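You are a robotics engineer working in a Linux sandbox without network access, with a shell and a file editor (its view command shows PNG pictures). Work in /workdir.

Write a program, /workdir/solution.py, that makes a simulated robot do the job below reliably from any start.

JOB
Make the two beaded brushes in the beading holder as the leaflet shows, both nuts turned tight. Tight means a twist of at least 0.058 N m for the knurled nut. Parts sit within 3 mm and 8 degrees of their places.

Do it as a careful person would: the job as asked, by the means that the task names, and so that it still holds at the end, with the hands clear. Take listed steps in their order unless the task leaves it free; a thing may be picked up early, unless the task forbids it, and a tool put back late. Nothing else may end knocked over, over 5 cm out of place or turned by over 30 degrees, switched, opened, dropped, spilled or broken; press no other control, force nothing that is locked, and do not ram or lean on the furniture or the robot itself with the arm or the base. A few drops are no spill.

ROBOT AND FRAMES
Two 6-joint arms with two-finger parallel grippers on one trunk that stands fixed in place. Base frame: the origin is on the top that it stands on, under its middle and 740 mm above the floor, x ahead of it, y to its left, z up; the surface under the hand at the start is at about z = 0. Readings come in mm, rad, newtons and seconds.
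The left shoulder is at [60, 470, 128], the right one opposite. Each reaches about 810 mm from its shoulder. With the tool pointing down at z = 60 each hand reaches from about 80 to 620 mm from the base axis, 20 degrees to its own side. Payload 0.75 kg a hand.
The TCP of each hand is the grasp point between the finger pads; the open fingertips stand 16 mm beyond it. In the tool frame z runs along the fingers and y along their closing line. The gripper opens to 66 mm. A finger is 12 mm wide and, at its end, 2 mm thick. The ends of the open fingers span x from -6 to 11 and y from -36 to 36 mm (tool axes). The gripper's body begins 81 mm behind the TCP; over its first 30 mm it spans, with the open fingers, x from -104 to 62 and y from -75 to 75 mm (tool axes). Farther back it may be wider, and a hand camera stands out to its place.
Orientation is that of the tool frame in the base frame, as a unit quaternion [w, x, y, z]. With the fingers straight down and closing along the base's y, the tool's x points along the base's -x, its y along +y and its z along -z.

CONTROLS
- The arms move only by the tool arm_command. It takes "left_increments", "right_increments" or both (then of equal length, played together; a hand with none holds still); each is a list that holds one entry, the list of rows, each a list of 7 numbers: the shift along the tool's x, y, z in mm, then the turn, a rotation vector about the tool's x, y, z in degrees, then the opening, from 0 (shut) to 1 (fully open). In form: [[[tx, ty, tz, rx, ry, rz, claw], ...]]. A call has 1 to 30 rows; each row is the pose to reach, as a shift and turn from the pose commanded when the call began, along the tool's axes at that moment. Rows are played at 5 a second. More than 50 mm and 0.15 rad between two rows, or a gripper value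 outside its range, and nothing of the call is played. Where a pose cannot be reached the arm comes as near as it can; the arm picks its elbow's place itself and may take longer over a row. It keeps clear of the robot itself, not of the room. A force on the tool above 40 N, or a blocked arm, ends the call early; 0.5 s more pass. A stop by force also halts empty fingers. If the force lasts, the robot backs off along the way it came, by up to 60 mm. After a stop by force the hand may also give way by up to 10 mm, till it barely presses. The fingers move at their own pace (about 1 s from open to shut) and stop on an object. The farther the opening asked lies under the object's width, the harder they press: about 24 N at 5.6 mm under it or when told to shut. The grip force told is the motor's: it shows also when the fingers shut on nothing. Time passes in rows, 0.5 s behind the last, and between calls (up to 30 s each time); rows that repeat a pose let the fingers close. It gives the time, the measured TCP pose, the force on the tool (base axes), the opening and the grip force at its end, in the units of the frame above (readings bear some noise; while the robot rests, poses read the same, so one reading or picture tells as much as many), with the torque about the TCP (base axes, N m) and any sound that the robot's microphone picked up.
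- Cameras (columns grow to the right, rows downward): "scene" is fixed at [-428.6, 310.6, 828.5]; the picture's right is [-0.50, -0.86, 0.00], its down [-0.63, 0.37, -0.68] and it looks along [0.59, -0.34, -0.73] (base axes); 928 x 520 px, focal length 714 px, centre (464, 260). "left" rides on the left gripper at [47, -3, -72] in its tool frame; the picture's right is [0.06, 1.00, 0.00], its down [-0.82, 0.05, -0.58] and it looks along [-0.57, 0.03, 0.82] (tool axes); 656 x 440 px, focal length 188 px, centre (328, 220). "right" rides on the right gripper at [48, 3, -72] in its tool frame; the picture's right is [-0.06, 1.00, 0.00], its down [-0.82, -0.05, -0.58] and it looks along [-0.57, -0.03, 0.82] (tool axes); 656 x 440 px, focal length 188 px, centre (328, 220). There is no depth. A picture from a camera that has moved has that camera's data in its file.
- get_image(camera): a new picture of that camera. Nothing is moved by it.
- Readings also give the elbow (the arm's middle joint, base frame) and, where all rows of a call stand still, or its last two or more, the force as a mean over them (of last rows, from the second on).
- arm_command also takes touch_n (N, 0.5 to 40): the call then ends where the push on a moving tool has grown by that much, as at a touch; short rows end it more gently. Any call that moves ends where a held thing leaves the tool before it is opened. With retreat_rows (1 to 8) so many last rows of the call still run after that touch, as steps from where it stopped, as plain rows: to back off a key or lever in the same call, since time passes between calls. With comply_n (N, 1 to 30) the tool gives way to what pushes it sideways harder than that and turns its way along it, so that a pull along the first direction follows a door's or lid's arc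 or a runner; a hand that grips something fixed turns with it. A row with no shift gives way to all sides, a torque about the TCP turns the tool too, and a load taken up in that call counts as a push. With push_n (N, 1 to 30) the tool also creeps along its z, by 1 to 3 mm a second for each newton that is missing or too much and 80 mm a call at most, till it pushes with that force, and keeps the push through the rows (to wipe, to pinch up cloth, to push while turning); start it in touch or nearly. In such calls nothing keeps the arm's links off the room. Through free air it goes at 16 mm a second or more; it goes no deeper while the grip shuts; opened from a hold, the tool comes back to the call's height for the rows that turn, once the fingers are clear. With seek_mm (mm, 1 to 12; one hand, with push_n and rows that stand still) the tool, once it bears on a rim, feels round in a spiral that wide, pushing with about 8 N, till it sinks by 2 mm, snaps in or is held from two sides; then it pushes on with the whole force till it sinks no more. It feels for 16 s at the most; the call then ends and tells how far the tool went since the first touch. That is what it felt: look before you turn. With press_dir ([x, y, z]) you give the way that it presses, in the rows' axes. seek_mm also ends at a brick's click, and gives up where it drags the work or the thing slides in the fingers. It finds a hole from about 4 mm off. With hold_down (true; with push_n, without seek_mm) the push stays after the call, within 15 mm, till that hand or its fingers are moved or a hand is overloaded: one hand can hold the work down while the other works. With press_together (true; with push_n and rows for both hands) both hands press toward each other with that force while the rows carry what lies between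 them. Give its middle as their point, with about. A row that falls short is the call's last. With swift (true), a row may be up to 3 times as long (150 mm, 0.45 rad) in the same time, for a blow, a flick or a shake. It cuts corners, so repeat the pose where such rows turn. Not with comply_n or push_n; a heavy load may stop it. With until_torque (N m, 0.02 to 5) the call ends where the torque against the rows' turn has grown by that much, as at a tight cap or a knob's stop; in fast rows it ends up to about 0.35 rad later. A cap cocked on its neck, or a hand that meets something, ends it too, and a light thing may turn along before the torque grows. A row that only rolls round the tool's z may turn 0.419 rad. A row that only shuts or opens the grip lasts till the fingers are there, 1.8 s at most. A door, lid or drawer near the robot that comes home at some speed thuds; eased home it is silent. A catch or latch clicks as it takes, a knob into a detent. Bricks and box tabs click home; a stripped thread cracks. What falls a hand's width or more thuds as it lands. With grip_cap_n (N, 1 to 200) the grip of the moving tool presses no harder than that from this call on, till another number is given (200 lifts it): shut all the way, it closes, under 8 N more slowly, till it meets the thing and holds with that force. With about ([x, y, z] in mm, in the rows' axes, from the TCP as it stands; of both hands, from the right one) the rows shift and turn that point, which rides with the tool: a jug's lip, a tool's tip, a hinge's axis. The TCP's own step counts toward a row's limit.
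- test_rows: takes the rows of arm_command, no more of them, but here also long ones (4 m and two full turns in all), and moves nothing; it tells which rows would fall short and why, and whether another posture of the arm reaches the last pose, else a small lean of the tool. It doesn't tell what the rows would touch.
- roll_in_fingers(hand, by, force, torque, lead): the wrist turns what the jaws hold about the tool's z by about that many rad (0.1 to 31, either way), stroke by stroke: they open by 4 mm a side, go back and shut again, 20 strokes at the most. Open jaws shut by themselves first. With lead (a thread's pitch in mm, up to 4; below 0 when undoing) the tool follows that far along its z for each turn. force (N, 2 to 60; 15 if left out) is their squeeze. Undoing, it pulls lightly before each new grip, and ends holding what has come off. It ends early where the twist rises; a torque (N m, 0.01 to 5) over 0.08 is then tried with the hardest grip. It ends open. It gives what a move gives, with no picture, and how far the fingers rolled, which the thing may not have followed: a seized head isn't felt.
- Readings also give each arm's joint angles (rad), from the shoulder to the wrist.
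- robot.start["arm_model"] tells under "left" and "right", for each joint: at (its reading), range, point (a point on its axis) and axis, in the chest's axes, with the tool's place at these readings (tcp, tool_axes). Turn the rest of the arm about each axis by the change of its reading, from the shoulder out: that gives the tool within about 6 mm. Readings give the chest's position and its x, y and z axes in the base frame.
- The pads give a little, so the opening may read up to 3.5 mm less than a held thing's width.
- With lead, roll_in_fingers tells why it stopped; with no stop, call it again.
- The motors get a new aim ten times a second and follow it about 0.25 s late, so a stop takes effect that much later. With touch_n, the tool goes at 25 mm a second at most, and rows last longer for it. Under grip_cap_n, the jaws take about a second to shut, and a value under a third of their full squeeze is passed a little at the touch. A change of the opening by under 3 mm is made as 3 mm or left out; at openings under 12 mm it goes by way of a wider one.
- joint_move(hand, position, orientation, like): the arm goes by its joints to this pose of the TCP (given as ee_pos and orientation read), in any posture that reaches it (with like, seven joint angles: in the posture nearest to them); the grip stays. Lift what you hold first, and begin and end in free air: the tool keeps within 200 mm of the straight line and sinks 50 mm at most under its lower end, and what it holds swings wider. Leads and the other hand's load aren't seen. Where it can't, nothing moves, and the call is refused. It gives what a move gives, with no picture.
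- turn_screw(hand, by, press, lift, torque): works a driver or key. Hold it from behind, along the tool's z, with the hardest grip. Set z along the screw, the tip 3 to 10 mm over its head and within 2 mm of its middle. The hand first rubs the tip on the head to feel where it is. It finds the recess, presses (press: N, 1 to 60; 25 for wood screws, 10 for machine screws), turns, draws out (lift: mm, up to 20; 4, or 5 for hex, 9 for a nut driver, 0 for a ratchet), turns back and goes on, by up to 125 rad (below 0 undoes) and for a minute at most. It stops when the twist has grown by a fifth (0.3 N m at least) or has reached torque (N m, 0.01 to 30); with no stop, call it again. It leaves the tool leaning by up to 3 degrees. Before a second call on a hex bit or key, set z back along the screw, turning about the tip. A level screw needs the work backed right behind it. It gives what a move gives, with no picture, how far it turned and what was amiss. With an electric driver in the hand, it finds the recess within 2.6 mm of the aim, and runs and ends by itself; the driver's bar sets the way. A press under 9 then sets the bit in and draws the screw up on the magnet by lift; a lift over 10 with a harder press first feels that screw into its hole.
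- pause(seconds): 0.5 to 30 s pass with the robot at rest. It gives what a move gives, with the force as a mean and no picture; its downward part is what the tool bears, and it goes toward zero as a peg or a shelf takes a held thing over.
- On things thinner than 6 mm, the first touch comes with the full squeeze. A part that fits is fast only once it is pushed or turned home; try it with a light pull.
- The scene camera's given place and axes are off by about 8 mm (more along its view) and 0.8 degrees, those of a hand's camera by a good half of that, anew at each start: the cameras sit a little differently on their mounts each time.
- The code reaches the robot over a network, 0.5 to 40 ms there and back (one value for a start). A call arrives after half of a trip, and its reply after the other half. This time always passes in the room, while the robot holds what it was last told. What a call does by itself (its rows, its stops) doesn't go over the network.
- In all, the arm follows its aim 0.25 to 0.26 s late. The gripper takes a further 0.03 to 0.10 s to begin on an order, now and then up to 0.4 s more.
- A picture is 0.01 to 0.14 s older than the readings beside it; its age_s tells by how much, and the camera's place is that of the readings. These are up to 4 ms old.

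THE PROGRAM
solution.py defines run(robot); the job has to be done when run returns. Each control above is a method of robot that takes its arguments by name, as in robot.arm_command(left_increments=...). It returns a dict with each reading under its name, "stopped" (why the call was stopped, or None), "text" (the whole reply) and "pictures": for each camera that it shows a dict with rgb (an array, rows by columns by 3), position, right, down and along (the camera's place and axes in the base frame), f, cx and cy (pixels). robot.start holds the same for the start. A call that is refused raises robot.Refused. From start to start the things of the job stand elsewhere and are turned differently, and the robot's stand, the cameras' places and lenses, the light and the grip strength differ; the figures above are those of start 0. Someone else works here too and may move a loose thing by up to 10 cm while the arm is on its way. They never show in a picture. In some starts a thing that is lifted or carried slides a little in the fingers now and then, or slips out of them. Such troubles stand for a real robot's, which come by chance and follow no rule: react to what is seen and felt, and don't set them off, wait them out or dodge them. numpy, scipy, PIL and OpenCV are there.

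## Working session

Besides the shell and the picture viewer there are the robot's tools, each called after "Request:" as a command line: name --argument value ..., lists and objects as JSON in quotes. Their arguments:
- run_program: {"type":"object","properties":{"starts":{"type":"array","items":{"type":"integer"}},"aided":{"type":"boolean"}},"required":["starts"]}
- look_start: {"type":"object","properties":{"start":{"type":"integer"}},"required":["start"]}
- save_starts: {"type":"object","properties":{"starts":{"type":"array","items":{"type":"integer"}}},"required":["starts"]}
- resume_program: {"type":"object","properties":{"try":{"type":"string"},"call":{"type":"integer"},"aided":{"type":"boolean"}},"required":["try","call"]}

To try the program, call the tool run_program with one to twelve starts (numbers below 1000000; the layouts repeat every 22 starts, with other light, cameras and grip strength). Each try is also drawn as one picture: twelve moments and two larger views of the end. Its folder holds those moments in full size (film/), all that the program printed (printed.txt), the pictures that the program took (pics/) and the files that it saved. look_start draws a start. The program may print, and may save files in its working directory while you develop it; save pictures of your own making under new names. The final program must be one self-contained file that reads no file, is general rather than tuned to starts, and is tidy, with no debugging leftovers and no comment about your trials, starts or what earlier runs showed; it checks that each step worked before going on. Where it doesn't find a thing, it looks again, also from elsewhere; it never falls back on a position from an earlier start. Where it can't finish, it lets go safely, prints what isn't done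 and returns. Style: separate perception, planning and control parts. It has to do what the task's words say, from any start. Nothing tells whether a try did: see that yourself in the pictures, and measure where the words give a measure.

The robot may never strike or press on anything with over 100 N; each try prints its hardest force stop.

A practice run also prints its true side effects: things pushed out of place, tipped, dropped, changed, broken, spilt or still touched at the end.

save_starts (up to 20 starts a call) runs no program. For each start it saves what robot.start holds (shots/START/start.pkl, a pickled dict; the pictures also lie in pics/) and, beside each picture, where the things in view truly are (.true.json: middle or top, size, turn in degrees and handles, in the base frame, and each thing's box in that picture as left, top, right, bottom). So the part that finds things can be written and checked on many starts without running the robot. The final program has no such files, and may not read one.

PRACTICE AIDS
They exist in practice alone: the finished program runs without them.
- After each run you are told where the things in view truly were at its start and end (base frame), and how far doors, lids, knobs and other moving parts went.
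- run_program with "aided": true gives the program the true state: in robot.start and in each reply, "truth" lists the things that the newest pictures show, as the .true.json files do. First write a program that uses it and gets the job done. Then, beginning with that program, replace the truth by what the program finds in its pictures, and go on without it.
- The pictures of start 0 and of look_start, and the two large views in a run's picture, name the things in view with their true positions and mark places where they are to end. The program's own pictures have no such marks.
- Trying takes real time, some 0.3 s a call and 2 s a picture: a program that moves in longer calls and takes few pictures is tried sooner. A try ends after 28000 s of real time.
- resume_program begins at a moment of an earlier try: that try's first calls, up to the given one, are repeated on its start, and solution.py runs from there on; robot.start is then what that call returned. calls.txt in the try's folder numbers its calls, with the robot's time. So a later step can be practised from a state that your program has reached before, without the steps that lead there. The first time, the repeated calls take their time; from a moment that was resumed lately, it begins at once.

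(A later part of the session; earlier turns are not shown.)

```bash
cd /workdir && cat src/34_parts.py src/35_stack.py
```

```text
# ======================================================================================================
# PERCEPTION: fitting shapes to pictures
# ======================================================================================================

class Silhouette:
    """The convex outline of one piece of a shape in a picture."""

    def __init__(self, corners, pixels, tint, depth):
        hull = cv2.convexHull(pixels.astype(np.float32), returnPoints=False)[:, 0]
        loop = np.r_[hull, hull[0]]
        sides = np.diff(pixels[loop], axis=0)
        self.loop, self.tint, self.depth = corners[loop], tint, depth
        self.normals = unit(sides)[:, ::-1] * (1, -1)
        self.limits = np.sum(self.normals * pixels[hull], axis=1)
        self.run = np.r_[0, np.cumsum(length(sides))]

    def marks(self):
        """Points spread evenly along it, in the shape's frame, with the outward normals in the picture."""
        count = int(np.clip(self.run[-1] / 2, 24, 70))
        along = (np.arange(count) + 0.5) / count * self.run[-1]
        points = np.stack([np.interp(along, self.run, column) for column in self.loop.T], axis=-1)
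        return points, self.normals[np.searchsorted(self.run, along) - 1]

    def covers(self, pixels):
        return (pixels @ self.normals.T - self.limits).max(axis=1) < 1


def outline(view, kind, pose, covers=()):
    """For each piece of a thing: its tint, the points of its outline that no nearer piece hides and no
    like piece surrounds, their pixels, and their normals. Covers are the corners of pieces in front of it."""
    eye, silhouettes = place(inverse(pose) @ view.pose), []
    in_front = [Silhouette(corners, view.project(corners), None, -np.inf) for corners in covers]
    for corners, tint in zip(kind.pieces_seen_from(eye), kind.tints):
        pixels = view.project(carry(pose, corners))
        if not np.isnan(pixels).any():
            depth = np.abs(corners[:, Z].mean() - eye[Z]) - np.ptp(corners[:, Z]) / 2
            silhouettes.append(Silhouette(corners, pixels, tint, depth))
    for own in silhouettes:
        points, normals = own.marks()
        pixels = view.project(carry(pose, points))
        free = view.shows(pixels, 3)
        for other in silhouettes + in_front:
            if other is not own and (other.depth < own.depth or other.tint == own.tint):
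                free &= ~other.covers(pixels + normals)
        if free.any():
            yield own.tint, points[free], pixels[free], normals[free]


def contrast(first, second):
    """How much two colours differ; tint counts more than shade."""
    change = first - second
    along = np.sum(change * unit(first + second), axis=-1)
    return np.sqrt((0.3 * along) ** 2 + np.maximum(np.sum(change ** 2, axis=-1) - along ** 2, 0))


def outline_edges(view, tint, pixels, normals, reach):
    """Offsets from an outline to the edges at which a thing stands out from the table or the wood, or
    else at which its tint ends; and which of the outline's points are not lost to the black robot."""
    offsets, (inner, before, after, outer) = profiles(view, pixels, normals, reach)
    inner, outer, strength = Colours(inner), Colours(outer), contrast(before, after)
    stands_out = (length(inner.tint - outer.tint) > 0.07) | (inner.light > 1.25 * outer.light)
    on_backdrop = best_edges(offsets, strength, stands_out & outer.backdrop & (inner.light > 20), 2.0)
    on_clutter = best_edges(offsets, strength, inner.are(tint) & ~outer.are(tint) & ~outer.black, 3.0)
    open_to_view = ~outer.black[:, len(offsets) // 2]
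    return np.where(open_to_view, np.where(np.isnan(on_backdrop), on_clutter, on_backdrop), np.nan), open_to_view


def find_bore(view, pixel, radius, reach):
    """The darkest spot of a bore's size near a pixel, and how dark it is against its surround (0 to 1)."""
    steps = np.arange(-np.ceil(reach + 2.5 * radius), np.ceil(reach + 2.5 * radius) + 0.1, 0.5)
    offsets = grid(steps, steps).reshape(len(steps), len(steps), 2)
    light = sample(view.colour, pixel + offsets).max(axis=-1)
    size = 2 * int(2.4 * radius) + 1
    closed = cv2.morphologyEx(light, cv2.MORPH_CLOSE, cv2.getStructuringElement(cv2.MORPH_ELLIPSE, (size + 6, size + 6)))
    depth = 1 - (light + 5) / (closed + 5)
    smooth = cv2.GaussianBlur(depth, (0, 0), radius) * (length(offsets) <= reach)
    peak = np.unravel_index(np.argmax(smooth), smooth.shape)
    middle = offsets[peak]
    for _ in range(3):
        weights = np.clip(depth / (smooth[peak] + 1e-6) - 0.35, 0, 0.4) * (length(offsets - middle) < 1.5 * radius) + 1e-9
        middle = np.tensordot(weights, offsets, 2) / weights.sum()
    return pixel + middle, float(smooth[peak])


@dataclass
class End:
    """The end of a part that faces a camera, and the darkest spot that the picture shows near it."""
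    view: View
    point: np.ndarray
    has_bore: bool
    pixel: np.ndarray
    darkness: float

    @classmethod
    def seen(cls, view, shape, pose, reach):
        facing = axis_of(pose, Z) @ unit(view.eye - place(pose))
        point = np.sign(facing) * (shape.height / 2 - BORE_MOUTH_DEPTH) * UP
        pixel = view.project(carry(pose, [point]))[0]
        if shape is BRUSH or abs(facing) < 0.45 or not view.shows(pixel):
            return None
        radius = BORE_RADIUS * view.focal / length(place(pose) - view.eye)
        return cls(view, point, np.sign(facing) in shape.mouths, *find_bore(view, pixel, radius, reach))

    def miss(self, pose):
        return self.view.project(carry(pose, [self.point]))[..., 0, :] - self.pixel

    def support(self, pose):
        dark = np.clip((self.darkness - 0.25) / 0.2, -1, 1)
        return (dark if length(self.miss(pose)) < 2 else -1.0) if self.has_bore else -dark


def displaced(pose, steps):
    """A pose shifted, and turned about its own middle, along the axes of the frame it is given in."""
    return shift(*place(pose)) @ nudge(steps) @ shift(*-place(pose)) @ pose


@dataclass
class Match:
    """How a kind of thing fits the pictures: its pose, the share of its outline that lies on edges, and
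    the support for its bore being where the pose has it, from -1 to 1."""
    kind: Kind
    pose: np.ndarray
    outline: float = 0.0
    bore: float = 0.0

    @property
    def score(self):
        return self.outline + 0.3 * self.bore

    @property
    def is_likely(self):
        """A clear bore makes up for an outline that is partly lost, as it is on a wall that mirrors the table."""
        return self.outline + 0.15 * max(self.bore, 0) > 0.3


def fit_shape(views, kind, pose, spread, floor=None, reaches=(6, 3, 2), covers=()):
    """Moves a thing until it fits the pictures. Spread tells how far the pose may be off; a thing that
    rests on a floor keeps in touch with that height."""
    values, prior, shape = np.zeros(6), np.diag(np.array(spread, float) ** -2), kind.shape
    for reach in reaches:
        current, edges, open_count = displaced(pose, values), [], 0
        for view in views:
            for tint, points, pixels, normals in outline(view, kind, current, covers):
                found, open_to_view = outline_edges(view, tint, pixels, normals, reach)
                good, open_count = np.isfinite(found), open_count + open_to_view.sum()
                edges.append((view, points[good], (pixels + found[:, None] * normals)[good], normals[good]))
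        edge_count = sum(len(edge[1]) for edge in edges)
        if edge_count < 4:
            return Match(kind, pose)
        ends = [end for end in (End.seen(view, shape, current, reach + 1) for view in views) if end]

        def residuals(steps):
            poses = displaced(pose, steps)
            rows = [np.sum((view.project(carry(poses, points)) - pixels) * normals, axis=-1)
                    for view, points, pixels, normals in edges]
            rows += [np.tile(end.miss(poses), 5) for end in ends if end.has_bore and end.darkness > 0.3]
            if floor is not None:
                rows.append(np.tile((place(poses)[:, Z] - shape.reach_down(poses) - floor)[:, None], 30))
            return np.concatenate(rows, axis=-1)

        values, errors, _ = robust_fit(residuals, values, prior, 0.3 * reach, rounds=3)
    pose = displaced(pose, values)
    on_edges = np.exp(-0.5 * (errors[:edge_count] / 0.7) ** 2).sum()
    return Match(kind, pose, on_edges / (open_count + 4), sum(end.support(pose) for end in ends) / max(len(ends), 1))


def inner_points(corners):
    """Points well inside a piece."""
    middle = corners.mean(axis=0)
    return middle + (corners[::max(len(corners) // 24, 1)] - middle) * 0.7


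def tint_share(views, kind, poses, piece=0):
    """How much of a piece of a thing shows its tint where these poses have it."""
    points = carry(poses, inner_points(kind.shape.pieces[piece]))
    shown = sum(sample(view.tinted(kind.tints[piece]), view.project(points)).sum(axis=-1) for view in views)
    return shown / (sum(sample(~view.area("black"), view.project(points)).sum(axis=-1) for view in views) + 3)


# ======================================================================================================
# PERCEPTION: telling loose things apart
# ======================================================================================================

def is_upright(kind, pose):
    """Whether a part stands ready to go onto a rod."""
    return max(-mouth * pose[Z, Z] for mouth in kind.shape.mouths or (0,)) > np.cos(6 * DEG)


def standing_turns(shape):
    if shape is NUT:
        return turn(Y, np.array([0, np.pi]))
    return turn(Z, np.arange(0, 90, 22.5) * DEG if shape is CUBE else np.zeros(1))


def lying_turns(shape):
    return turn(Z, np.arange(0, 360 if shape is NUT else 180, 22.5) * DEG) @ turn(Y, np.pi / 2)


def leaning_turns(shape):
    return turn(Z, np.arange(0, 360, 45) * DEG) @ turn(Y, 30 * DEG)


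def refit(views, kind, pose, floor):
    """Fits a thing anew that is known to lie about so. Only what leans on something may change its slant."""
    shape, slanting = kind.shape, 3 * DEG < np.arcsin(min(abs(pose[Z, Z]), 1)) < 87 * DEG
    if shape is BRUSH:
        return fit_shape(views, kind, pose, (5, 5, 0.3, 0.004, 0.004, 0.1), None, (8, 5, 3, 2))
    spin = 0.3 if shape is CUBE or abs(pose[Z, Z]) < 0.99 else 0.001
    if slanting:
        return fit_shape(views, kind, pose, (5, 5, 3, 0.3, 0.3, spin))
    return fit_shape(views, kind, pose, (5, 5, 1, 0.003, 0.003, spin), floor)


def golden_support(views, match):
    """How far the colour inside a golden part speaks for its kind: the yellow bead is plain and vivid."""
    if match.kind.tint != "golden":
        return 0.0
    inside = carry(match.pose, inner_points(match.kind.shape.corners))
    tints = chroma(np.vstack([sample(view.colour, view.project(inside)) for view in views]))
    yellowness = (-np.median(tints.sum(axis=1)) - 0.45) / 0.1
    return 0.1 * np.clip(yellowness, -1, 1) * (1 if match.kind.shape is BARREL else -1)


def identify_part(views, tint, spot, floor):
    """The match that explains best what lies at a place: standing, lying or, with several views, leaning."""
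    kinds = [kind for kind in KINDS.values() if kind.tint == tint and kind.shape is not BRUSH]
    stances = [(standing_turns, 0, 0.06), (lying_turns, 0, 0.0)] + [(leaning_turns, 2, -0.12)] * (len(views) > 1)
    ranked = []
    for turns_of, raised, favour in stances:
        for kind in kinds:
            for pose in kind.shape.resting(turns_of(kind.shape), spot[X], spot[Y], floor + raised):
                match = refit(views, kind, pose, floor)
                upside_down = match.pose[Z, Z] < -0.9
                ranked.append((match.score + golden_support(views, match) + favour - 0.2 * upside_down, match))
        best = max(ranked, key=lambda entry: entry[0])[1]
        if best.outline > 0.5 and best.bore > 0.5 and (best.kind.shape is not NUT or turns_of is lying_turns):
            break
    return best


def identify_brush(views, kind, spot, floor, cradles):
    """The best match of a brush whose bristles are at a place, in a cradle or lying on the floor."""
    turns = turn(Z, np.arange(0, 360, 8) * DEG) @ BRUSH_LYING
    ferrules = spot - BRISTLES_MIDDLE * axis_of(turns, Z)
    poses = np.concatenate([cradles, BRUSH.resting(turns, ferrules[:, X], ferrules[:, Y], floor)])
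    shares = np.minimum(tint_share(views, kind, poses, 0), 1.5 * tint_share(views, kind, poses, 1))
    shares[:len(cradles)] *= 1.3 * (length(carry(cradles, [BRISTLES_MIDDLE * UP])[:, 0] - spot) < 45)
    notches = carry(cradles, [55 * UP])[:, 0]
    shares[len(cradles):] *= length((carry(poses[len(cradles):], [55 * UP]) - notches)[..., :2]).min(axis=1) > 16
    matches = {i: refit(views, kind, poses[i], floor) for i in np.argsort(-shares)[:3] if shares[i] > 0.3}
    best = max(matches, key=lambda i: matches[i].outline + 0.15 * (i < len(cradles)), default=None)
    return matches.get(best, Match(kind, poses[0]))


def is_certain(match, view_count):
    """Whether a match needs no further view: standing beads show at once, all else takes more."""
    if match is None or match.outline < 0.45:
        return False
    if match.kind.shape is BRUSH:
        return True
    return is_upright(match.kind, match.pose) and match.bore > 0.3 and view_count > (match.kind.shape is NUT)


def find_again(view, kind, pose, floor):
    """The match of a thing that should lie as it did; None if it doesn't."""
    match = refit([view], kind, pose, floor)
    return match if match.outline > 0.5 or (match.is_likely and tint_share([view], kind, match.pose) > 0.15) else None


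def find_held(view, kind, guess):
    """The pose of a thing that may slide and pivot between the fingers, in the tool frame as the view is;
    None if it can't be made out."""
    spread = (3, 1, 3, 0.02, 0.1, 0.02) if kind.shape is BRUSH else (3, 0.4, 3, 0.01, 0.1, 0.01)
    match = fit_shape([view], kind, guess, spread, None, (8, 5, 3, 2))
    return match.pose if match.outline > 0.4 else None


def slide_between(view, shape, before, now):
    """The move of a held thing from one fit to another; None if fits differ that much anyway. Depth is
    vague and counts for little, and so does the turn of a bead."""
    first, second = carry(np.array([before, now]), [BRISTLES_MIDDLE / 2 * UP * (shape is BRUSH)])[:, 0]
    ray, turned = unit(first - view.eye), np.eye(4)
    depth = (second - first) @ ray
    across = second - first - depth * ray
    if shape in (NUT, BRUSH):
        turned[:3, :3] = (now @ inverse(before))[:3, :3]
    if length(across) > (2.5 if shape is BRUSH else 1.7) or (shape is NUT and length(gap(before, now)[3:]) > 8 * DEG):
        return shift(*first + across + np.clip(depth / 2, -2.5, 2.5) * ray) @ turned @ shift(*-first)
    return None
# ======================================================================================================
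# PERCEPTION: what stands in the holder
# ======================================================================================================

CUBE_YAWS = np.arange(-45, 45, 2) * DEG


@dataclass
class Stack:
    """The brush and the parts on it, at one side of a station."""
    station: np.ndarray
    side: str

    def seat(self, level):
        return self.station @ seat(self.side, level)

    def shown(self, level):
        """What shows of a thing at its seat: of a brush its collar, and of a bead no bore."""
        kind, piece = RECIPE[self.side][level], 0 if level else 2
        return Kind(kind.name, replace(kind.shape, pieces=(kind.shape.pieces[piece],), mouths=()), (kind.tints[piece],))

    def has(self, view, level):
        """Whether a picture shows this level's part. Gold may glare. Silver and white may look dark or
        glaring, but they hide the golden things and the wood beneath them."""
        kind = self.shown(level)
        pose = fit_shape([view], kind, self.seat(level), (1, 1, 1, 0.003, 0.003, 0.2)).pose
        pixels = view.project(carry(pose, inner_points(kind.shape.corners)))
        colours = Colours(sample(view.colour, pixels))
        if kind.tint == "pale":
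            return np.mean(colours.are("golden") | colours.backdrop | colours.black) < 0.3
        return np.mean(colours.are(kind.tint) | ((sample(view.glare, pixels) > 0.5) & (kind.tint == "golden"))) > 0.4

    def offset(self, view, level, cover):
        """How far a picture shows this level's part from its seat; a held thing's corners cover some of it."""
        match = fit_shape([view], self.shown(level), self.seat(level), (2, 2, 0.3, 0.003, 0.003, 0.2), covers=[cover])
        offset = place(match.pose) - place(self.seat(level))
        return offset * (match.outline > 0.4 and length(offset) < 3.5)

    def comes_along(self, before, after):
        """How sure it is, from 0 to 1, that the beads have moved with the camera from one picture to the next."""
        foot = place(self.seat(0))
        facing = on_table(*foot[:2], heading(before.eye - foot), foot[Z])
        points = carry(facing, grid(9, (-4, -2, 0, 2, 4), np.arange(0, stack_height(self.side, NUT_LEVEL) - 6, 1.5)))
        colours = sample(before.colour, before.project(points))
        moved, stayed = (contrast(colours, sample(after.colour, view.project(points))).mean() for view in (before, after))
        return stayed / (moved + stayed + 1e-9)

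    def cube_support(self, view):
        """For each of CUBE_YAWS, how well a picture's edges bear out the cube's outline, at the place and
        the size that suit it best. The parts above hide some of it."""
        level, support = CUBE_LEVELS[self.side], np.zeros(len(CUBE_YAWS))
        covers = [carry(self.seat(upper), 1.12 * self.shown(upper).shape.corners) for upper in range(level + 1, NUT_LEVEL + 1)]
        middle, steps = view.project([place(self.seat(level))]), np.arange(-6, 6.1, 0.75)
        moves, sizes = grid(steps, steps)[:, None], np.linspace(0.92, 1.08, 5)[:, None, None, None]
        for k, pose in enumerate(self.seat(level) @ turn(Z, CUBE_YAWS)):
            for _, _, pixels, normals in outline(view, self.shown(level), pose, covers):
                pixels = middle + sizes * (pixels - middle) + moves
                edges = contrast(sample(view.colour, pixels - normals), sample(view.colour, pixels + normals))
                support[k] = np.mean(edges / (edges + 30), axis=-1).max()
        return support

    def cube_skew(self, views):
        """How far the cube is turned from square with the holder, anticlockwise from above; None where
        the pictures leave that open."""
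        support = ndimage.gaussian_filter1d(sum(map(self.cube_support, views)), 1.2, mode="wrap")
        if not support.max() > 1.15 * support.min():
            return None
        weights = np.maximum(support - 0.98 * support.max(), 0)
        return np.angle(weights @ np.exp(4j * CUBE_YAWS)) / 4
```

```bash
cd /workdir && cat src/36_stock.py src/38_layout.py src/40_paths.py
```

```text
# ======================================================================================================
# PERCEPTION: the stock of loose things
# ======================================================================================================

@dataclass(eq=False)
class Thing:
    """A loose thing: what it seems to be, where, how well it fitted and from how far that was seen."""
    kind: Kind
    pose: np.ndarray
    quality: float
    distance: float
    inspected: bool = False

    @property
    def middle(self):
        return carry(self.pose, [-15 * UP * (self.kind.shape is BRUSH)])[0]

    @property
    def mark(self):
        """The place at which its first tint shows."""
        return carry(self.pose, [BRISTLES_MIDDLE * UP * (self.kind.shape is BRUSH)])[0]

    @property
    def solids(self):
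        return solids_of(self.kind, self.pose)


def solids_of(kind, pose):
    """A loose thing as an obstacle."""
    shape = kind.shape
    if shape is BRUSH:
        return [Solid(kind.name, pose @ shift(z=-HEAD_LENGTH / 2), (8, 13.5, HEAD_LENGTH / 2)),
                Solid(kind.name, pose @ shift(z=COLLAR_TOP / 2), (13.5, 13.5, COLLAR_TOP / 2), True),
                Solid("rod", pose @ shift(z=ROD_TIP / 2), (2, 2, ROD_TIP / 2), True)]
    return [Solid(kind.name, pose, (shape.width / 2, shape.width / 2, shape.height / 2), shape is not CUBE)]


def in_sight(eyes, spots, solids, margin=0.0):
    """Whether the lines from eyes to spots pass all solids by a margin."""
    eyes, spots = np.broadcast_arrays(eyes, spots)
    points = spots[..., None, :] + (eyes - spots)[..., None, :] * np.linspace(0, 1, 18)[:, None] ** 1.5
    return distances(solids, points).min(axis=(-1, -2)) > margin


def in_work_area(station, spots, margin=0.0):
    local, (low, high) = carry(inverse(station), np.atleast_2d(spots))[:, :2], np.transpose([WORK_X, WORK_Y])
    return np.all((local > low + margin) & (local < high - margin), axis=1)


@dataclass
class Sighting:
    """A patch of a tint that has the size of a part and lies on the table or the wood."""
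    view: View
    tint: str
    spot: np.ndarray
    floor: float

    @property
    def distance(self):
        return length(self.spot - self.view.eye)


def sightings(view, station, solids, tints=tuple(sorted({kind.tint for kind in KINDS.values()}))):
    """The sightings in a picture, less those that lie on or behind any of the solids."""
    for tint in tints:
        mask = cv2.morphologyEx(view.tinted(tint).astype(np.uint8), cv2.MORPH_OPEN, np.ones((3, 3), np.uint8))
        count, labels, boxes, middles = cv2.connectedComponentsWithStats(mask)
        for label in range(1, count):
            ray = view.rays(middles[label])
            if ray[Z] > -0.4 or not view.shows(middles[label], 6):
                continue
            floor = next((z for z in map(top_of, WOODWORK) if floor_under(station, view.at_height(middles[label], z + 9)) == z), 0.0)
            spot, square_on = view.at_height(middles[label], floor + 9), ray @ axis_of(view.pose, Z)
            scale = length(spot - view.eye) / view.focal * square_on
            left, top, width, height, area = boxes[label]
            if not 40 < area * scale ** 2 * square_on < 1700 or max(width, height) * scale * square_on > 70:
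                continue
            pad = int(9 / scale) + 3
            window = np.s_[max(top - pad, 0):top + height + pad, max(left - pad, 0):left + width + pad]
            away = ndimage.distance_transform_edt(labels[window] != label)
            surround = view.area("backdrop")[window][(away > pad / 2) & (away <= pad)]
            foot = view.at_height(middles[label], floor + 3)
            if surround.sum() > 0.4 * len(surround) and in_work_area(station, spot) and in_sight(view.eye, foot, solids, 2.0):
                yield Sighting(view, tint, spot, floor)


def spot_of(view, tint, spot, station, solids):
    """The place of the sighting of a tint that is nearest to a spot, and whether there is one near by."""
    near = [each.spot for each in sightings(view, station, solids, [tint]) if length(each.spot - spot) < 28]
    return min(near, key=lambda each: length(each - spot), default=spot), bool(near)


@dataclass
class Stock:
    """The loose things as they were last seen, and the tints and places at which a close look found none."""
    things: list = field(default_factory=list)
    refuted: list = field(default_factory=list)
    RANGE = 420.0

    def of_kind(self, kind):
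        """Inspected things come first, then those that fitted best."""
        found = [thing for thing in self.things if thing.kind is kind]
        return sorted(found, key=lambda thing: (not thing.inspected, -thing.quality))

    def mistakable_for(self, kind):
        return [thing for thing in self.things if thing.kind.tint == kind.tint and not thing.inspected]

    def at(self, pose):
        return next((thing for thing in self.things if thing.pose is pose), None)

    def forget(self, thing):
        self.things = [each for each in self.things if each is not thing]

    def enter(self, thing):
        """Adds a thing in the place of any that it overlaps."""
        self.things = [each for each in self.things if distances(thing.solids, each.middle).min() > 3] + [thing]

    def explaining(self, sighting):
        """The thing that a sighting belongs to, if any."""
        line = sighting.spot + unit(sighting.view.eye - sighting.spot) * np.arange(-6, 30, 6)[:, None]
        return next((thing for thing in self.things if distances(thing.solids, line).min() < 4
                     and (sighting.tint in thing.kind.tints or thing.inspected or thing.kind.shape is BRUSH)), None)

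    def update(self, views, station, solids):
        """Enters what the pictures show newly, or from much nearer than before."""
        seen = [each for view in views for each in sightings(view, station, solids) if each.distance < self.RANGE]
        brushes = {kind.tint: kind for kind in KINDS.values() if kind.shape is BRUSH}
        seen.sort(key=lambda each: (each.tint not in brushes, each.distance))
        refuted = 2 * self.refuted
        for sighting in seen:
            known = self.explaining(sighting)
            if known and (known.inspected or known.distance < 1.5 * sighting.distance):
                continue
            if sum(tint == sighting.tint and length(spot - sighting.spot) < 12 for tint, spot in refuted) > 1:
                continue
            alike = [each.view for each in seen if each.tint == sighting.tint and length(each.spot - sighting.spot) < 12]
            alike = list({id(view): view for view in [sighting.view] + alike}.values())[:2]
            match = identify(alike, sighting.tint, sighting.spot, station)
            if match:
                self.enter(Thing(match.kind, match.pose, match.score, sighting.distance))
            else:
                refuted.append((sighting.tint, sighting.spot))


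def identify(views, tint, spot, station):
    """The match of whatever of this tint lies at a place; None if nothing fits."""
    floor = floor_under(station, spot)
    for kind in KINDS.values():
        if kind.tint == tint and kind.shape is BRUSH:
            match = identify_brush(views, kind, spot, floor, station @ CRADLES)
            if match.outline > 0.3:
                return match
    if tint == "brown":
        return None
    match = identify_part(views, tint, spot, floor)
    return match if match.is_likely and match.score > 0.25 and tint_share(views, match.kind, match.pose) > 0.15 else None
# ======================================================================================================
# PERCEPTION: all that is known of the table
# ======================================================================================================

@dataclass
class Layout:
    """The station's pose, the leaflet's pose in the station's frame, the arms' shoulders, the loose things,
    and how many parts each socket has got."""
    station: np.ndarray
    leaflet: np.ndarray
    shoulders: list
    stock: Stock = field(default_factory=Stock)
    levels: dict = field(default_factory=lambda: dict.fromkeys(RECIPE, 0))

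    def seat(self, side, level):
        return self.station @ seat(side, level)

    def stack(self, side):
        return Stack(self.station, side)

    def floor(self, spot):
        return floor_under(self.station, spot)

    def furniture(self):
        feet = [solid.moved(shift(*shoulder[:2])) for shoulder in self.shoulders for solid in ARM_FOOT]
        station = [*WOODWORK, *FITTINGS, *FENCE, *(solid.moved(self.leaflet) for solid in LEAFLET)]
        return [solid.moved(self.station) for solid in station] + list(POST) + feet

    def stacks(self):
        """What stands in the sockets; a rod is named after its side."""
        solids = []
        for side, level in self.levels.items():
            if level:
                solids += [cylinder("stack", (0, SOCKET_Y[side], HOLDER_TOP), (0, SOCKET_Y[side], HOLDER_TOP + height), radius)
                           for height, radius in ((COLLAR_TOP, 13.5), (stack_height(side, level), 11))]
                solids.append(cylinder(side, (0, SOCKET_Y[side], HOLDER_TOP), (0, SOCKET_Y[side], HOLDER_TOP + ROD_TIP), 2))
        return [solid.moved(self.station) for solid in solids]

    def screens(self):
        """The fixed things that hide what lies behind them."""
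        return [solid for solid in self.furniture() + self.stacks() if solid.name not in ("pin", *RECIPE)]

    def solids(self, *but):
        """All obstacles, but for some loose things or the rods of some sides."""
        loose = [solid for thing in self.stock.things if thing not in but for solid in thing.solids]
        return self.furniture() + [solid for solid in self.stacks() if solid.name not in but] + loose


class Coverage:
    """Which places on the table the hands' cameras have shown from near by."""
    RANGE = 300.0

    def __init__(self, layout):
        cells = carry(layout.station, grid(np.arange(*WORK_X, 20), np.arange(*WORK_Y, 20), 9))
        cells[:, Z] += [layout.floor(cell) for cell in cells]
        self.cells = cells[distances(layout.screens(), cells).min(axis=1) > 7]
        self.seen, self.ever_seen = np.zeros((2, len(self.cells)), bool)

    def add(self, view, screens):
        pixels = view.project(self.cells)
        shown = view.shows(pixels, 12) & (length(self.cells - view.eye) < self.RANGE) & (view.rays(pixels)[:, Z] < -0.5)
        shown &= sample(view.area("black"), pixels) < 0.5
        shown[shown] = in_sight(view.eye, self.cells[shown], screens, 4.0)
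        self.seen |= shown
        self.ever_seen |= shown

    @property
    def shown(self):
        return self.cells[self.ever_seen]

    def mark(self, spot, radius, seen):
        self.seen[length((self.cells - spot)[:, :2]) <= radius] = seen

    def next_spot(self, around, radius):
        """The unseen place near a spot that has most unseen ones round it; None if there is none."""
        apart = length((self.cells - around)[:, :2])
        wanted = ~self.seen & (apart < radius)
        if not wanted.any():
            return None
        cells, weights = self.cells[wanted], np.exp(-apart[wanted] / 110)
        return cells[np.argmax(np.exp(-0.5 * (length(cells[:, None] - cells) / 60) ** 2) @ weights)]
# ======================================================================================================
# PLANNING: clearance and paths
# ======================================================================================================

def balls(xs, ys, zs, radius):
    """Rows of x, y, z and radius."""
    return grid(xs, ys, zs, radius)


def finger_balls():
    """One finger, with y counted from its gripping face at the tip."""
    profile = np.array([  # z, least x, most x, inner y, outer y
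        (-81, -20, 20, 7, 28), (-60, -20, 20, 7, 28), (-40, -25, 30, 5, 27), (-20, -17, 20, 3, 19),
        (0, -7, 13, 1.5, 9), (16, -1, 10, 0, 2.6)], float).T
    rows = []
    for z in (14.7, 10, 4, -4, -14, -26, -42, -62):
        low, high, inner, outer = (np.interp(z, profile[0], column) for column in profile[1:])
        radius = (outer - inner) / 2
        rows.append(balls(np.linspace(low + radius, high - radius, 3), inner + radius, z, radius))
    return np.vstack(rows)


NO_LOAD = np.zeros((0, 4))
FINGER_BALLS = finger_balls()
BODY_BALLS = np.vstack([
    balls((-22, -5, 12), np.linspace(-63, 63, 8), -87, 17),
    balls((-22, -3), (-12, 12), -117, 25),
    balls((-93, -68), (-10, 10), (-106, -127), 20),
    balls((33, 51), 0, -84, 17),
    balls(0, 0, (-150, -175, -200), 40)])


def hand_balls(opening):
    finger = FINGER_BALLS + (0, opening / 2, 0, 0)
    return np.vstack([finger, finger * (1, -1, 1, 1), BODY_BALLS])


def link_balls(chain, elbow, wrist):
    """Places and radii of balls that fill the upper arm and the forearm."""
    along = np.linspace(0, 1, 7)[:, None]
    upper = chain.shoulder + (elbow - chain.shoulder)[..., None, :] * along[3:]
    fore = elbow[..., None, :] + (wrist - elbow)[..., None, :] * along[1:-1]
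    return np.concatenate([upper, fore], axis=-2), np.r_[[58.0] * 4, [42.0] * 5]


def arm_solids(chain, joints):
    """An arm as an obstacle to the other."""
    elbow, wrist, tool = chain.frames(joints)
    return [cylinder("arm", chain.shoulder, elbow, 65), cylinder("arm", elbow, wrist, 50),
            Solid("arm", tool @ shift(0, 0, -110), (40, 40, 128)), Solid("arm", tool @ shift(-22, 0, -105), (86, 76, 36)),
            Solid("arm", tool @ shift(0, 0, -40), (30, 62, 56))]


@dataclass
class Space:
    """The room that one arm has, with this opening and with a load given as balls in the tool frame."""
    chain: Chain
    solids: list
    opening: float
    load: np.ndarray = field(default_factory=NO_LOAD.copy)

    def ball_gaps(self, joints):
        """For each posture, the gaps of all balls to all solids and, last, to the table; in portions."""
        shape = np.vstack([hand_balls(self.opening), self.load])
        for part in np.array_split(np.nan_to_num(joints).reshape(-1, 6), joints.size // 600 + 1):
            elbow, wrist, tool = self.chain.frames(part)
            links, link_radii = link_balls(self.chain, elbow, wrist)
            points = np.concatenate([carry(tool, shape[:, :3]), links], axis=-2)
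            apart = np.concatenate([distances(self.solids, points), points[..., Z:]], axis=-1)
            yield apart - np.r_[shape[:, 3], link_radii][:, None]

    def gaps(self, joints):
        """For each posture, the least gap to each solid and to the table."""
        return np.concatenate([gaps.min(axis=-2) for gaps in self.ball_gaps(joints)]).reshape(joints.shape[:-1] + (-1,))

    def split_gaps(self, joints, floor):
        """The least gap, without and with those of the fingers' ends to whatever lies no higher than a
        floor. In the former the fingers' ends, which are placed finely, count as farther off."""
        supports = np.array([top_of(solid) < floor + 0.5 for solid in self.solids] + [True])
        ends = np.nonzero(hand_balls(self.opening)[:, Z] > -20)[0]
        rows = []
        for gaps in self.ball_gaps(joints):
            least = gaps.min(axis=(1, 2))
            gaps[:, ends[:, None], supports] = np.inf
            gaps[:, ends] *= 2.5
            rows.append((gaps.min(axis=(1, 2)), least))
        return [np.concatenate(column).reshape(joints.shape[:-1]) for column in zip(*rows)]

    def clearance(self, joints):
        """The least gap to anything; far below zero for a posture that the arm can't take."""
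        return np.where(self.chain.ease(joints) < 0, -999.0, self.gaps(joints).min(axis=-1))


JOINT_LEVERS = np.array([450.0, 450.0, 380.0, 280.0, 280.0, 220.0])
UNSEEN_HEIGHT = 20.0


def between(first, second, spacing=14.0):
    """Postures from one to another, straight through the joints' space."""
    return np.linspace(first, second, int(length((second - first) * JOINT_LEVERS) / spacing) + 2)


def straight(chain, first, second, spacing=4.0):
    """Postures that take the tool along a straight line."""
    spin = gap(first, second)[3:]
    count = int(max(length(place(second) - place(first)), 200 * length(spin)) / spacing) + 2
    poses = first @ nudge(np.linspace(np.zeros(6), np.r_[0, 0, 0, spin], count))
    poses[:, :3, 3] = np.linspace(place(first), place(second), count)
    return chain.solve(poses)


def detours(chain, start, goal):
    """Postures above and beside the direct way, through which a path may lead."""
    direct = chain.tool(np.linspace(start, goal, 5))
    inward = unit((chain.shoulder - place(direct)) * (1, 1, 0))
    offsets = np.vstack([grid((0, 45, 110, 190), (-70, 0, 70, 160), 0), grid((20, 75), (-35, 0, 35), (-50, 0, 50))])
    poses = [shift(*(UP * lift + inward * pull + np.cross(UP, inward) * aside).T) @ direct for lift, pull, aside in offsets]
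    postures = chain.solve(np.concatenate(poses))
    spun = [np.c_[postures[:, :5], np.full(len(postures), end[5])] for end in (start, goal)]
    return np.vstack([postures] + spun)


def plan_path(space, start, goal, margin, blocked=()):
    """A short path that keeps the margin, also over unseen things on the table, but for its ends where
    these have less, and that stays away from postures in which the arm was blocked; None if there is none."""
    ends = np.array([start, goal])
    end_gaps = space.gaps(ends)
    margins = np.r_[np.full(len(space.solids), margin), margin + UNSEEN_HEIGHT]

    def is_free(postures):
        from_ends = length((postures[:, None] - ends) * JOINT_LEVERS)[..., None]
        needed = np.minimum(margins, (end_gaps - 1.5 + 0.06 * from_ends).min(axis=1))
        free = np.all(space.gaps(postures) >= needed, axis=-1)
        for posture in blocked:
            free &= length((postures - posture) * JOINT_LEVERS) > min(80, length((start - posture) * JOINT_LEVERS) - 1)
        return free

    if is_free(between(start, goal)).all():
        return ends
    nodes = detours(space.chain, start, goal)
    nodes = nodes[space.chain.ease(nodes) > 0]
    nodes = np.vstack([ends, nodes[is_free(nodes)]])
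    costs = length((nodes[:, None] - nodes) * JOINT_LEVERS) + 40
    costs[0, 1] = costs[1, 0] = 0
    checked = set()
    for _ in range(400):
        _, previous = dijkstra(costs, indices=1, return_predecessors=True)
        if previous[0] < 0:
            break
        route = [0]
        while route[-1] != 1:
            route.append(previous[route[-1]])
        for a, b in set(zip(route, route[1:])) - checked:
            postures = between(nodes[a], nodes[b])
            free = is_free(postures)
            if not free.all():
                worst = postures[~free][np.sum(~free) // 2]
                costs[passes_near(nodes, worst, min(12.0, 0.25 * length((worst - ends) * JOINT_LEVERS).min()))] = 0
                costs[a, b] = costs[b, a] = 0
                break
            checked.add((a, b))
        else:
            return nodes[route]
    return None


def way_back(path, posture):
    """The path from a posture on or beside a path back to its start."""
    misses = [length((between(a, b) - posture) * JOINT_LEVERS).min() for a, b in zip(path, path[1:])]
    return np.vstack([posture, path[np.argmin(misses)::-1]])


def passes_near(nodes, posture, distance):
    """Which straight ways between two nodes come this near to a posture."""
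    offsets = (nodes - posture) * JOINT_LEVERS
    products = offsets @ offsets.T
    own = np.diag(products)
    spans = own[:, None] + own - 2 * products + 1e-6
    along = np.clip((own[:, None] - products) / spans, 0, 1)
    return own[:, None] - 2 * along * (own[:, None] - products) + along ** 2 * spans < distance ** 2


def tool_down(position, yaw, tilt=0.0):
    """A pose of the tool that points down. Its camera looks toward the heading yaw; a tilt above zero
    swings the fingers that way too, and the body back over the camera's side."""
    position = np.asarray(position, float)
    return on_table(position[..., X], position[..., Y], yaw, position[..., Z]) @ turn(Y, np.pi - tilt)
```

```bash
cd /workdir && cat src/42_grasps.py src/44_planner.py
```

```text
# ======================================================================================================
# PLANNING: grasps
# ======================================================================================================

HOVER = 42.0
FINGER_ROOM = 14.0
RELEASE_ROOM = 9.0
ROD_GRIP = 23.0
SIDE_HOVER, SIDE_OPENING = 95.0, 44.0


def load_balls(shape, held):
    """A held thing as balls in the tool frame."""
    if shape is BRUSH:
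        own = np.vstack([balls(0, (-5, 5), np.arange(-52, 0, 11), 8), balls(0, 0, np.arange(10, ROD_TIP, 9), 3)])
    else:
        own = balls(0, 0, 0, min(shape.width, shape.height) / 2)
    return np.c_[carry(held, own[:, :3]), own[:, 3]]


def spins(shape):
    """Turns about its own axis that leave a shape as it is."""
    return turn(Z, np.arange(0, 360, {CUBE: 90, BRUSH: 180}.get(shape, 15)) * DEG)


def equivalents(shape, pose):
    """All frames that describe a thing as it lies."""
    if shape not in (CUBE, BRUSH) and abs(pose[Z, Z]) < 0.99:
        pose = pointing(place(pose), axis_of(pose, Z))
    frames = pose @ spins(shape)
    return np.concatenate([frames, frames @ turn(Y, np.pi)]) if len(shape.mouths) == 2 else frames


@dataclass
class Grasps:
    """Ways to take a thing: frames on it, poses of such a frame in the tool frame, and a cost for each
    pair of a hold and a frame."""
    frames: np.ndarray
    holds: np.ndarray
    costs: np.ndarray

    @property
    def takes(self):
        return self.frames @ inverse(self.holds)[:, None]


def part_hold(half_height, tilt, roll=0.0, along=FINGERTIP[X]):
    """The pose of an upright part in the tool frame, with the fingertips clear of what it stands on."""
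    lopsided = np.abs(np.sin(roll))
    past_middle = (half_height - 1.8 - 5 * np.abs(np.sin(tilt)) - 17 * lopsided) / np.cos(tilt)
    return shift(along, 0, FINGERTIP[Z] - np.clip(past_middle, 1.5 - 6 * lopsided, 6)) @ turn(X, roll) @ turn(Y, tilt - np.pi)


NUT_HOLD = part_hold(NUT.height / 2, 0.0, along=0.0)


def exact_grasps(shape, pose, for_screwing=False):
    """Grasps in which the fingers lie along the thing, so that it can be turned over or fitted. A brush is
    held by its rod, best with the camera on the side of its head."""
    frames = equivalents(shape, pose)
    if shape is BRUSH:
        tilts, rolls = grid((-62, -55, -48, -41, -34, 34, 41, 48, 55, 62), (0, 4, -4, 10, -10, 17, -17, 24, -24)).T
        holds = shift(FINGERTIP[X], 0, 9) @ turn(Y, tilts * DEG - np.pi) @ shift(z=-ROD_GRIP) @ turn(Z, rolls * DEG)
        costs = np.abs(np.abs(tilts) - 48) / 3 + 8 * (tilts < 0)
    elif for_screwing:
        holds, costs = NUT_HOLD[None], np.zeros(1)
    else:
        tilts = np.array((0, 6, -6, 12, -12, 22, -22, 32, -32, -37, 41, -41, -45, 49, -49, 53))
        holds, costs = part_hold(shape.height / 2, tilts * DEG), np.abs(tilts) / 2.5
    return Grasps(frames, holds, costs[:, None] + np.zeros(len(frames)))


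def rough_grasps(shape, pose, is_wedged=False):
    """Grasps from any side, which only serve to fetch a part out of a cramped place. For one that is
    wedged in, the hand leans far sideways and takes it near an edge of the fingers."""
    frames = shift(*place(pose)) @ turn(Z, np.arange(0, 360, 5 if is_wedged else 7.5) * DEG)
    spans = np.ptp(carry(inverse(frames) @ pose, shape.corners)[..., Y], axis=-1)
    if is_wedged:
        tilts, rolls, along = grid((0, 5, -5, 12, -12, 25, -25), (22, -22, 30, -30), (1, 8)).T
    else:
        tilts, rolls, along = grid((0, 5, -5, 10, -10, 17, -17, 25, -25, 35, -35, 45, -45), (0, 10, -10), FINGERTIP[X]).T
    costs = (8 + np.abs(tilts) / 5 + np.abs(rolls) / 2)[:, None] + 2.5 * (spans - spans.min())
    return Grasps(frames, part_hold(shape.reach_down(pose), tilts * DEG, rolls * DEG, along), costs)


def as_gripped(planned, measured):
    """The pose in which the shut fingers hold a thing that lies so between the open ones: they centre
    it, and square it as planned, but leave its pitch."""
    pitch = gap(inverse(planned), inverse(measured))[3 + Y]
    return shift(measured[X, 3], planned[Y, 3], measured[Z, 3]) @ turn(Y, -pitch) @ shift(*-place(planned)) @ planned


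def crowding(space, tools, floor, lifts):
    """A cost for each pose of the tool that is reached straight from above, through the given heights
    over it: infinite where something is in the way, and small where there is room all round."""
    postures = np.array([space.chain.solve(shift(z=lift) @ tools) for lift in lifts])
    ease, lopsided = space.chain.ease(postures).min(axis=0), np.abs(axis_of(tools, Y)[..., Z])
    possible = (ease > 0) & (axis_of(tools, Z)[..., Z] < -0.42) & (lopsided < 0.52)
    possible &= np.ptp(np.nan_to_num(postures), axis=0).max(axis=-1) < 1.2
    room = np.full(ease.shape, np.inf)
    for level in postures:
        if possible.any():
            body, tips = space.split_gaps(level[possible], floor)
            room[possible] = np.minimum(room[possible], body)
            possible[possible] = (body > 2.5) & (tips > 0)
    return np.where(possible, np.maximum(22 - room, 0) ** 2 / 9 + 25 * (np.maximum(0.3 - ease, 0) + lopsided), np.inf)


def take_costs(space, takes, floor):
    return crowding(space, takes, floor, (0, 14, HOVER))


@dataclass
class Target:
    """Where a thing is to go: its possible poses, the height that it then rests on, how far above that
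    the straight way down begins, and the side whose socket it is, if any."""
    poses: np.ndarray
    floor: float
    descent: float
    side: str = None

    def puts(self, space, held):
        """The tool's poses on setting it down, with their costs."""
        tools = self.poses @ inverse(held)
        return tools, crowding(space, tools, self.floor, np.linspace(0, self.descent, 4))


@dataclass
class Transfer:
    """A way to move a thing: the hand, the thing's pose in the tool frame, the tool's poses on taking it
    and on setting it down, and the target."""
    hand: str
    held: np.ndarray
    take: np.ndarray
    put: np.ndarray
    target: Target
    cost: float


def cheapest(transfers):
    return min(filter(None, transfers), key=lambda transfer: transfer.cost, default=None)


def plan_transfer(hand, taking, putting, pose, floor, grasps, target):
    """The cheapest transfer of a thing, or None. Taking and putting are the arm's spaces then; the
    target's poses are those of the grasps' frames."""
    takes, best = grasps.takes, None
    costs = grasps.costs + take_costs(taking, takes, floor)
    for k in np.argsort(costs.min(axis=1)):
        if costs[k].min() >= (best.cost if best else np.inf):
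            break
        puts, put_costs = target.puts(putting, grasps.holds[k])
        wrist_turns = np.nan_to_num(taking.chain.solve(takes[k])[:, None, 5] - taking.chain.solve(puts)[:, 5])
        totals = costs[k][:, None] + put_costs + 0.6 * np.abs(wrist_turns)
        i, j = np.unravel_index(np.argmin(totals), totals.shape)
        if np.isfinite(totals[i, j]):
            own = replace(target, poses=target.poses @ inverse(grasps.frames[i]) @ pose)
            best = cheapest([best, Transfer(hand, inverse(takes[k, i]) @ pose, takes[k, i], puts[j], own, totals[i, j])])
    return best
# ======================================================================================================
# PLANNING: where to look from, and which move to make
# ======================================================================================================

SIGHT_ORIGIN, SIGHT_LINE = np.array([47.0, 0.0, -72.0]), np.array([-0.163, 0.0, 0.987])
SIGHT_TURNS = grid(np.arange(0, 360, 20), np.arange(-40, 41, 10)) * DEG
YAWS = turn(Z, np.arange(0, 360, 15) * DEG)

# Costs: of a transfer that is still easy, of going by way of the table, of a take that has failed, and of
# working with a hand whose camera is dazzled.
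EASY, RELAY, SHUNNED, DAZZLED = 30.0, 25.0, 30.0, 25.0


def ready_turns(shape):
    """The turns in which a thing lies ready to be brought to its seat."""
    return YAWS @ BRUSH_LYING if shape is BRUSH else YAWS


def table_target(shape, turns, spot):
    return Target(shape.resting(turns, spot[X], spot[Y], 0.0), 0.0, HOVER)


def parking(chain):
    """The posture in which an arm waits, out of the other's way."""
    return chain.solve(tool_down(chain.shoulder * (1, 1, 0) + (220, -20 * np.sign(chain.shoulder[Y]), 230), 0.0))


class Planner:
    """Plans for one arm at a time, with the other one parked."""

    def __init__(self, layout, chains, dazzled):
        self.layout, self.chains, self.dazzled = layout, chains, dazzled
        self.shunned = []

    def supposing(self, **changes):
        """A planner for a layout that differs from the present one."""
        return Planner(replace(self.layout, **changes), self.chains, self.dazzled)

    def space(self, hand, opening, *but):
        other = next(chain for name, chain in self.chains.items() if name != hand)
        return Space(self.chains[hand], self.layout.solids(*but) + arm_solids(other, parking(other)), opening)

    def viewpoints(self, hand, opening, spot, distance, wanted_slant, earlier):
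        """Postures that show a spot clear of the fingers, with costs; earlier eyes are to be avoided."""
        ranges = distance * np.array([1.0, 1.25, 1.6])[:, None]
        tools = (tool_down(spot, *SIGHT_TURNS.T)[:, None] @ shift(*-(SIGHT_ORIGIN + SIGHT_LINE * ranges).T)).reshape(-1, 4, 4)
        postures = self.chains[hand].solve(tools)
        eyes = carry(tools, [SIGHT_ORIGIN])[:, 0]
        usable = self.chains[hand].ease(postures) > 0.05
        screens = [solid for solid in self.layout.screens() if solid.name != "stack" or distances([solid], spot)[0] > 4.5]
        usable[usable] = in_sight(eyes[usable], spot, screens, 4.0)
        postures, eyes = postures[usable], eyes[usable]
        if not usable.any():
            return postures, np.zeros(0)
        room, lines = self.space(hand, opening).clearance(postures), unit(eyes - spot)
        costs = (np.abs(slant(lines) - wanted_slant) / DEG + 70 * (length(eyes - spot) / distance - 1)
                 + 1.5 * np.maximum(32 - room, 0) + 25 * ~in_sight(eyes, spot + 14 * lines, screens, 12.0))
        costs += 6 * DAZZLED * (hand in self.dazzled)
        for eye in earlier:
            costs += 1.2 * np.maximum(60 - np.arccos(np.clip(lines @ unit(eye - spot), -1, 1)) / DEG, 0)
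        return postures[room > 14], costs[room > 14]

    def transfer(self, thing, grasps, target):
        """The cheapest transfer by either arm, or None."""
        width, floor = thing.kind.shape.width, self.layout.floor(thing.middle)
        for take in self.shunned:
            apart = gap(take, grasps.takes)
            is_alike = length(apart[..., 3:]) < 20 * DEG
            is_parallel = axis_of(grasps.takes, Z) @ axis_of(take, Z) > np.cos(13 * DEG)
            grasps = replace(grasps, costs=grasps.costs + SHUNNED * (length(apart[..., :3]) < 20) * (1.0 * is_alike + is_parallel))
        return cheapest(
            plan_transfer(hand, self.space(hand, width + FINGER_ROOM, thing),
                          self.space(hand, width + RELEASE_ROOM, thing, target.side), thing.pose, floor,
                          replace(grasps, costs=grasps.costs + DAZZLED * (hand in self.dazzled)), target)
            for hand in self.chains)

    def direct(self, thing, side, level):
        """The transfer that brings a thing to its seat, or None."""
        shape = thing.kind.shape
        if shape is BRUSH:
            floor, descent = HOLDER_TOP + COLLAR_TOP, HEAD_LENGTH + 20
        elif is_upright(thing.kind, thing.pose):
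            floor, descent = HOLDER_TOP + stack_height(side, level), ROD_TIP - stack_height(side, level) + 20
        else:
            return None
        target = Target(self.layout.seat(side, level) @ spins(shape), floor, descent, side)
        return self.transfer(thing, exact_grasps(shape, thing.pose, shape is NUT), target)

    def staging_spots(self, thing, near, cells, count=7):
        """Places among these cells on the bare table that have room all round, best first."""
        cells = cells[(cells[:, Z] < 10) & in_work_area(self.layout.station, cells, 100)] * (1, 1, 0)
        low, high = (distances(self.layout.solids(thing), cells + z * UP).min(axis=1) for z in (10, 110))
        needed = 85 if thing.kind.shape is BRUSH else 40
        costs = (0.12 * length(cells - near) + 0.05 * length(cells - thing.middle)
                 + 0.6 * np.maximum(needed + 25 - low, 0) + 0.5 * np.maximum(115 - high, 0))
        costs[low < needed] = np.inf
        spots = []
        while len(spots) < count and np.isfinite(costs.min()):
            spots.append(cells[np.argmin(costs)])
            costs[length(cells - spots[-1]) < 65] = np.inf
        return spots

    def stagings(self, thing, spot):
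        """Transfers to a spot on the table, the most useful first: one that makes the thing ready for its
        seat, one that lays down a nut that stands on its head, and one that leaves a part as it is."""
        shape, grasps = thing.kind.shape, exact_grasps(thing.kind.shape, thing.pose)
        yield self.transfer(thing, grasps, table_target(shape, ready_turns(shape), spot))
        if shape is NUT and thing.pose[Z, Z] < -0.9:
            yield self.transfer(thing, grasps, table_target(shape, np.concatenate([YAWS @ turn(Y, k * np.pi / 2) for k in (1, -1)]), spot))
        if shape is not BRUSH:
            target = Target(shift(*spot[:2], shape.reach_down(thing.pose)) @ YAWS, 0.0, HOVER)
            yield (self.transfer(thing, rough_grasps(shape, thing.pose), target)
                   or self.transfer(thing, rough_grasps(shape, thing.pose, is_wedged=True), target))

    def relay(self, thing, side, level, cells):
        """The transfer to a place on the table from which a thing goes on best, or None. Its cost includes
        that of going on."""
        best = None
        for number, spot in enumerate(self.staging_spots(thing, place(self.layout.seat(side, level)), cells)):
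            for transfer in filter(None, self.stagings(thing, spot)):
                if best is None or transfer.cost + RELAY < best.cost:
                    best = cheapest([best, self.with_way_on(thing, transfer, side, level)])
                if transfer.cost < 1.5 * EASY:
                    break
            if best and best.cost < RELAY + EASY * (1 + number / 2):
                break
        return best

    def with_way_on(self, thing, transfer, side, level):
        """A transfer to the table, narrowed to the pose from which the thing goes on best."""
        shape = thing.kind.shape
        puts, costs = transfer.target.puts(self.space(transfer.hand, shape.width + RELEASE_ROOM, thing), transfer.held)
        others = self.supposing(stock=Stock([each for each in self.layout.stock.things if each is not thing]))
        if is_upright(thing.kind, transfer.put @ transfer.held):
            onward = others.onward_cost(replace(thing, pose=transfer.put @ transfer.held), side, level)
            return replace(transfer, cost=transfer.cost + RELAY + onward)
        options = [replace(transfer, put=put, target=replace(transfer.target, poses=pose[None]), cost=(
            transfer.cost + cost - costs.min() + RELAY + others.onward_cost(replace(thing, pose=pose), side, level)))
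            for put, pose, cost in list(zip(puts, transfer.target.poses, costs))[::2] if cost < costs.min() + 10]
        return cheapest(options)

    def onward_cost(self, thing, side, level):
        """What it would cost to bring a thing to its seat, or first to stand it up."""
        shape = thing.kind.shape
        if shape is BRUSH or is_upright(thing.kind, thing.pose):
            extra, transfer = 0.0, self.direct(thing, side, level)
        else:
            extra, transfer = RELAY, self.transfer(thing, exact_grasps(shape, thing.pose), table_target(shape, YAWS, thing.middle))
        return extra + (transfer.cost if transfer else 5 * EASY)

    def next_move(self, thing, side, level, cells):
        """The best next move of a thing on its way to its seat, or None."""
        direct = self.direct(thing, side, level)
        return direct if direct and direct.cost < RELAY + EASY else cheapest([direct, self.relay(thing, side, level, cells)])

    def refuge(self, hand, kind, held, tool, cells):
        """A target on the table for a thing that is held and can't go on, in whatever way it may lie."""
        shape = kind.shape
        thing, space = Thing(kind, tool @ held, 0.0, 0.0), self.space(hand, shape.width + RELEASE_ROOM)
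        for turns in (ready_turns(shape), YAWS @ turn(Y, np.pi) @ shift(*-place(held)) @ held):
            for spot in self.staging_spots(thing, thing.middle, cells):
                target = table_target(shape, turns, spot)
                if np.isfinite(target.puts(space, held)[1].min()):
                    return target
        raise Trouble(f"there is no place to put the {kind.name} down")

    def screwing_arm(self, side):
        """The arm that is most at ease upright over a nut, and a pose of its tool round the nut."""
        tools = self.layout.seat(side, NUT_LEVEL) @ spins(NUT) @ inverse(NUT_HOLD)
        hand = max(self.chains, key=lambda name: self.chains[name].ease(self.chains[name].solve(tools)).max())
        return hand, tools[0]

    def cube_turning(self, side, yaw, goal):
        """The transfer that turns a mounted cube from a yaw as far toward a goal as one arm can, holding it
        from the side under the upper beads; or None. It may be gripped a little askew."""
        level, tilts = CUBE_LEVELS[side], np.array((50, 55, 60, -50, -55, -60)) * DEG
        yaws = np.linspace(yaw, goal, int(abs(goal - yaw) / (3 * DEG)) + 2)
        poses = shift(z=1.5) @ self.layout.seat(side, level) @ turn(Z, yaws)
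        holds = (part_hold(CUBE.height / 2, tilts)[:, None] @ spins(CUBE)).reshape(-1, 4, 4)
        tools, floor, transfers = poses[:, None] @ inverse(holds), HOLDER_TOP + stack_height(side, level), []
        for hand, chain in self.chains.items():
            costs = crowding(self.space(hand, SIDE_OPENING, side), tools, floor, np.linspace(0, SIDE_HOVER, 4))
            for first, last in itertools.combinations(range(len(yaws)), 2):
                totals = costs[first:last + 1].max(axis=0) + 25 * first + 20 * (len(yaws) - 1 - last)
                totals[~(np.abs(chain.solve(tools[last]) - chain.solve(tools[first])).max(axis=-1) < 1.5)] = np.inf
                k = np.argmin(totals)
                if first < 3 and np.isfinite(totals[k]):
                    target = Target(poses[last][None], floor, SIDE_HOVER, side)
                    transfers.append(Transfer(hand, holds[k], tools[first, k], tools[last, k], target, totals[k]))
        return cheapest(transfers)

    def is_hemmed_in(self, thing):
        """Whether a part is harder to take once the brushes stand beaded in the holder, and hard at that."""
        later = self.supposing(levels=dict.fromkeys(RECIPE, NUT_LEVEL + 1)).least_take_cost(thing)
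        return later > EASY and not later < self.least_take_cost(thing) + 5

    def least_take_cost(self, thing):
        grasps, floor = exact_grasps(thing.kind.shape, thing.pose), self.layout.floor(thing.middle)
        spaces = [self.space(hand, thing.kind.shape.width + FINGER_ROOM, thing) for hand in self.chains]
        return min(np.min(grasps.costs + take_costs(space, grasps.takes, floor)) for space in spaces)
```

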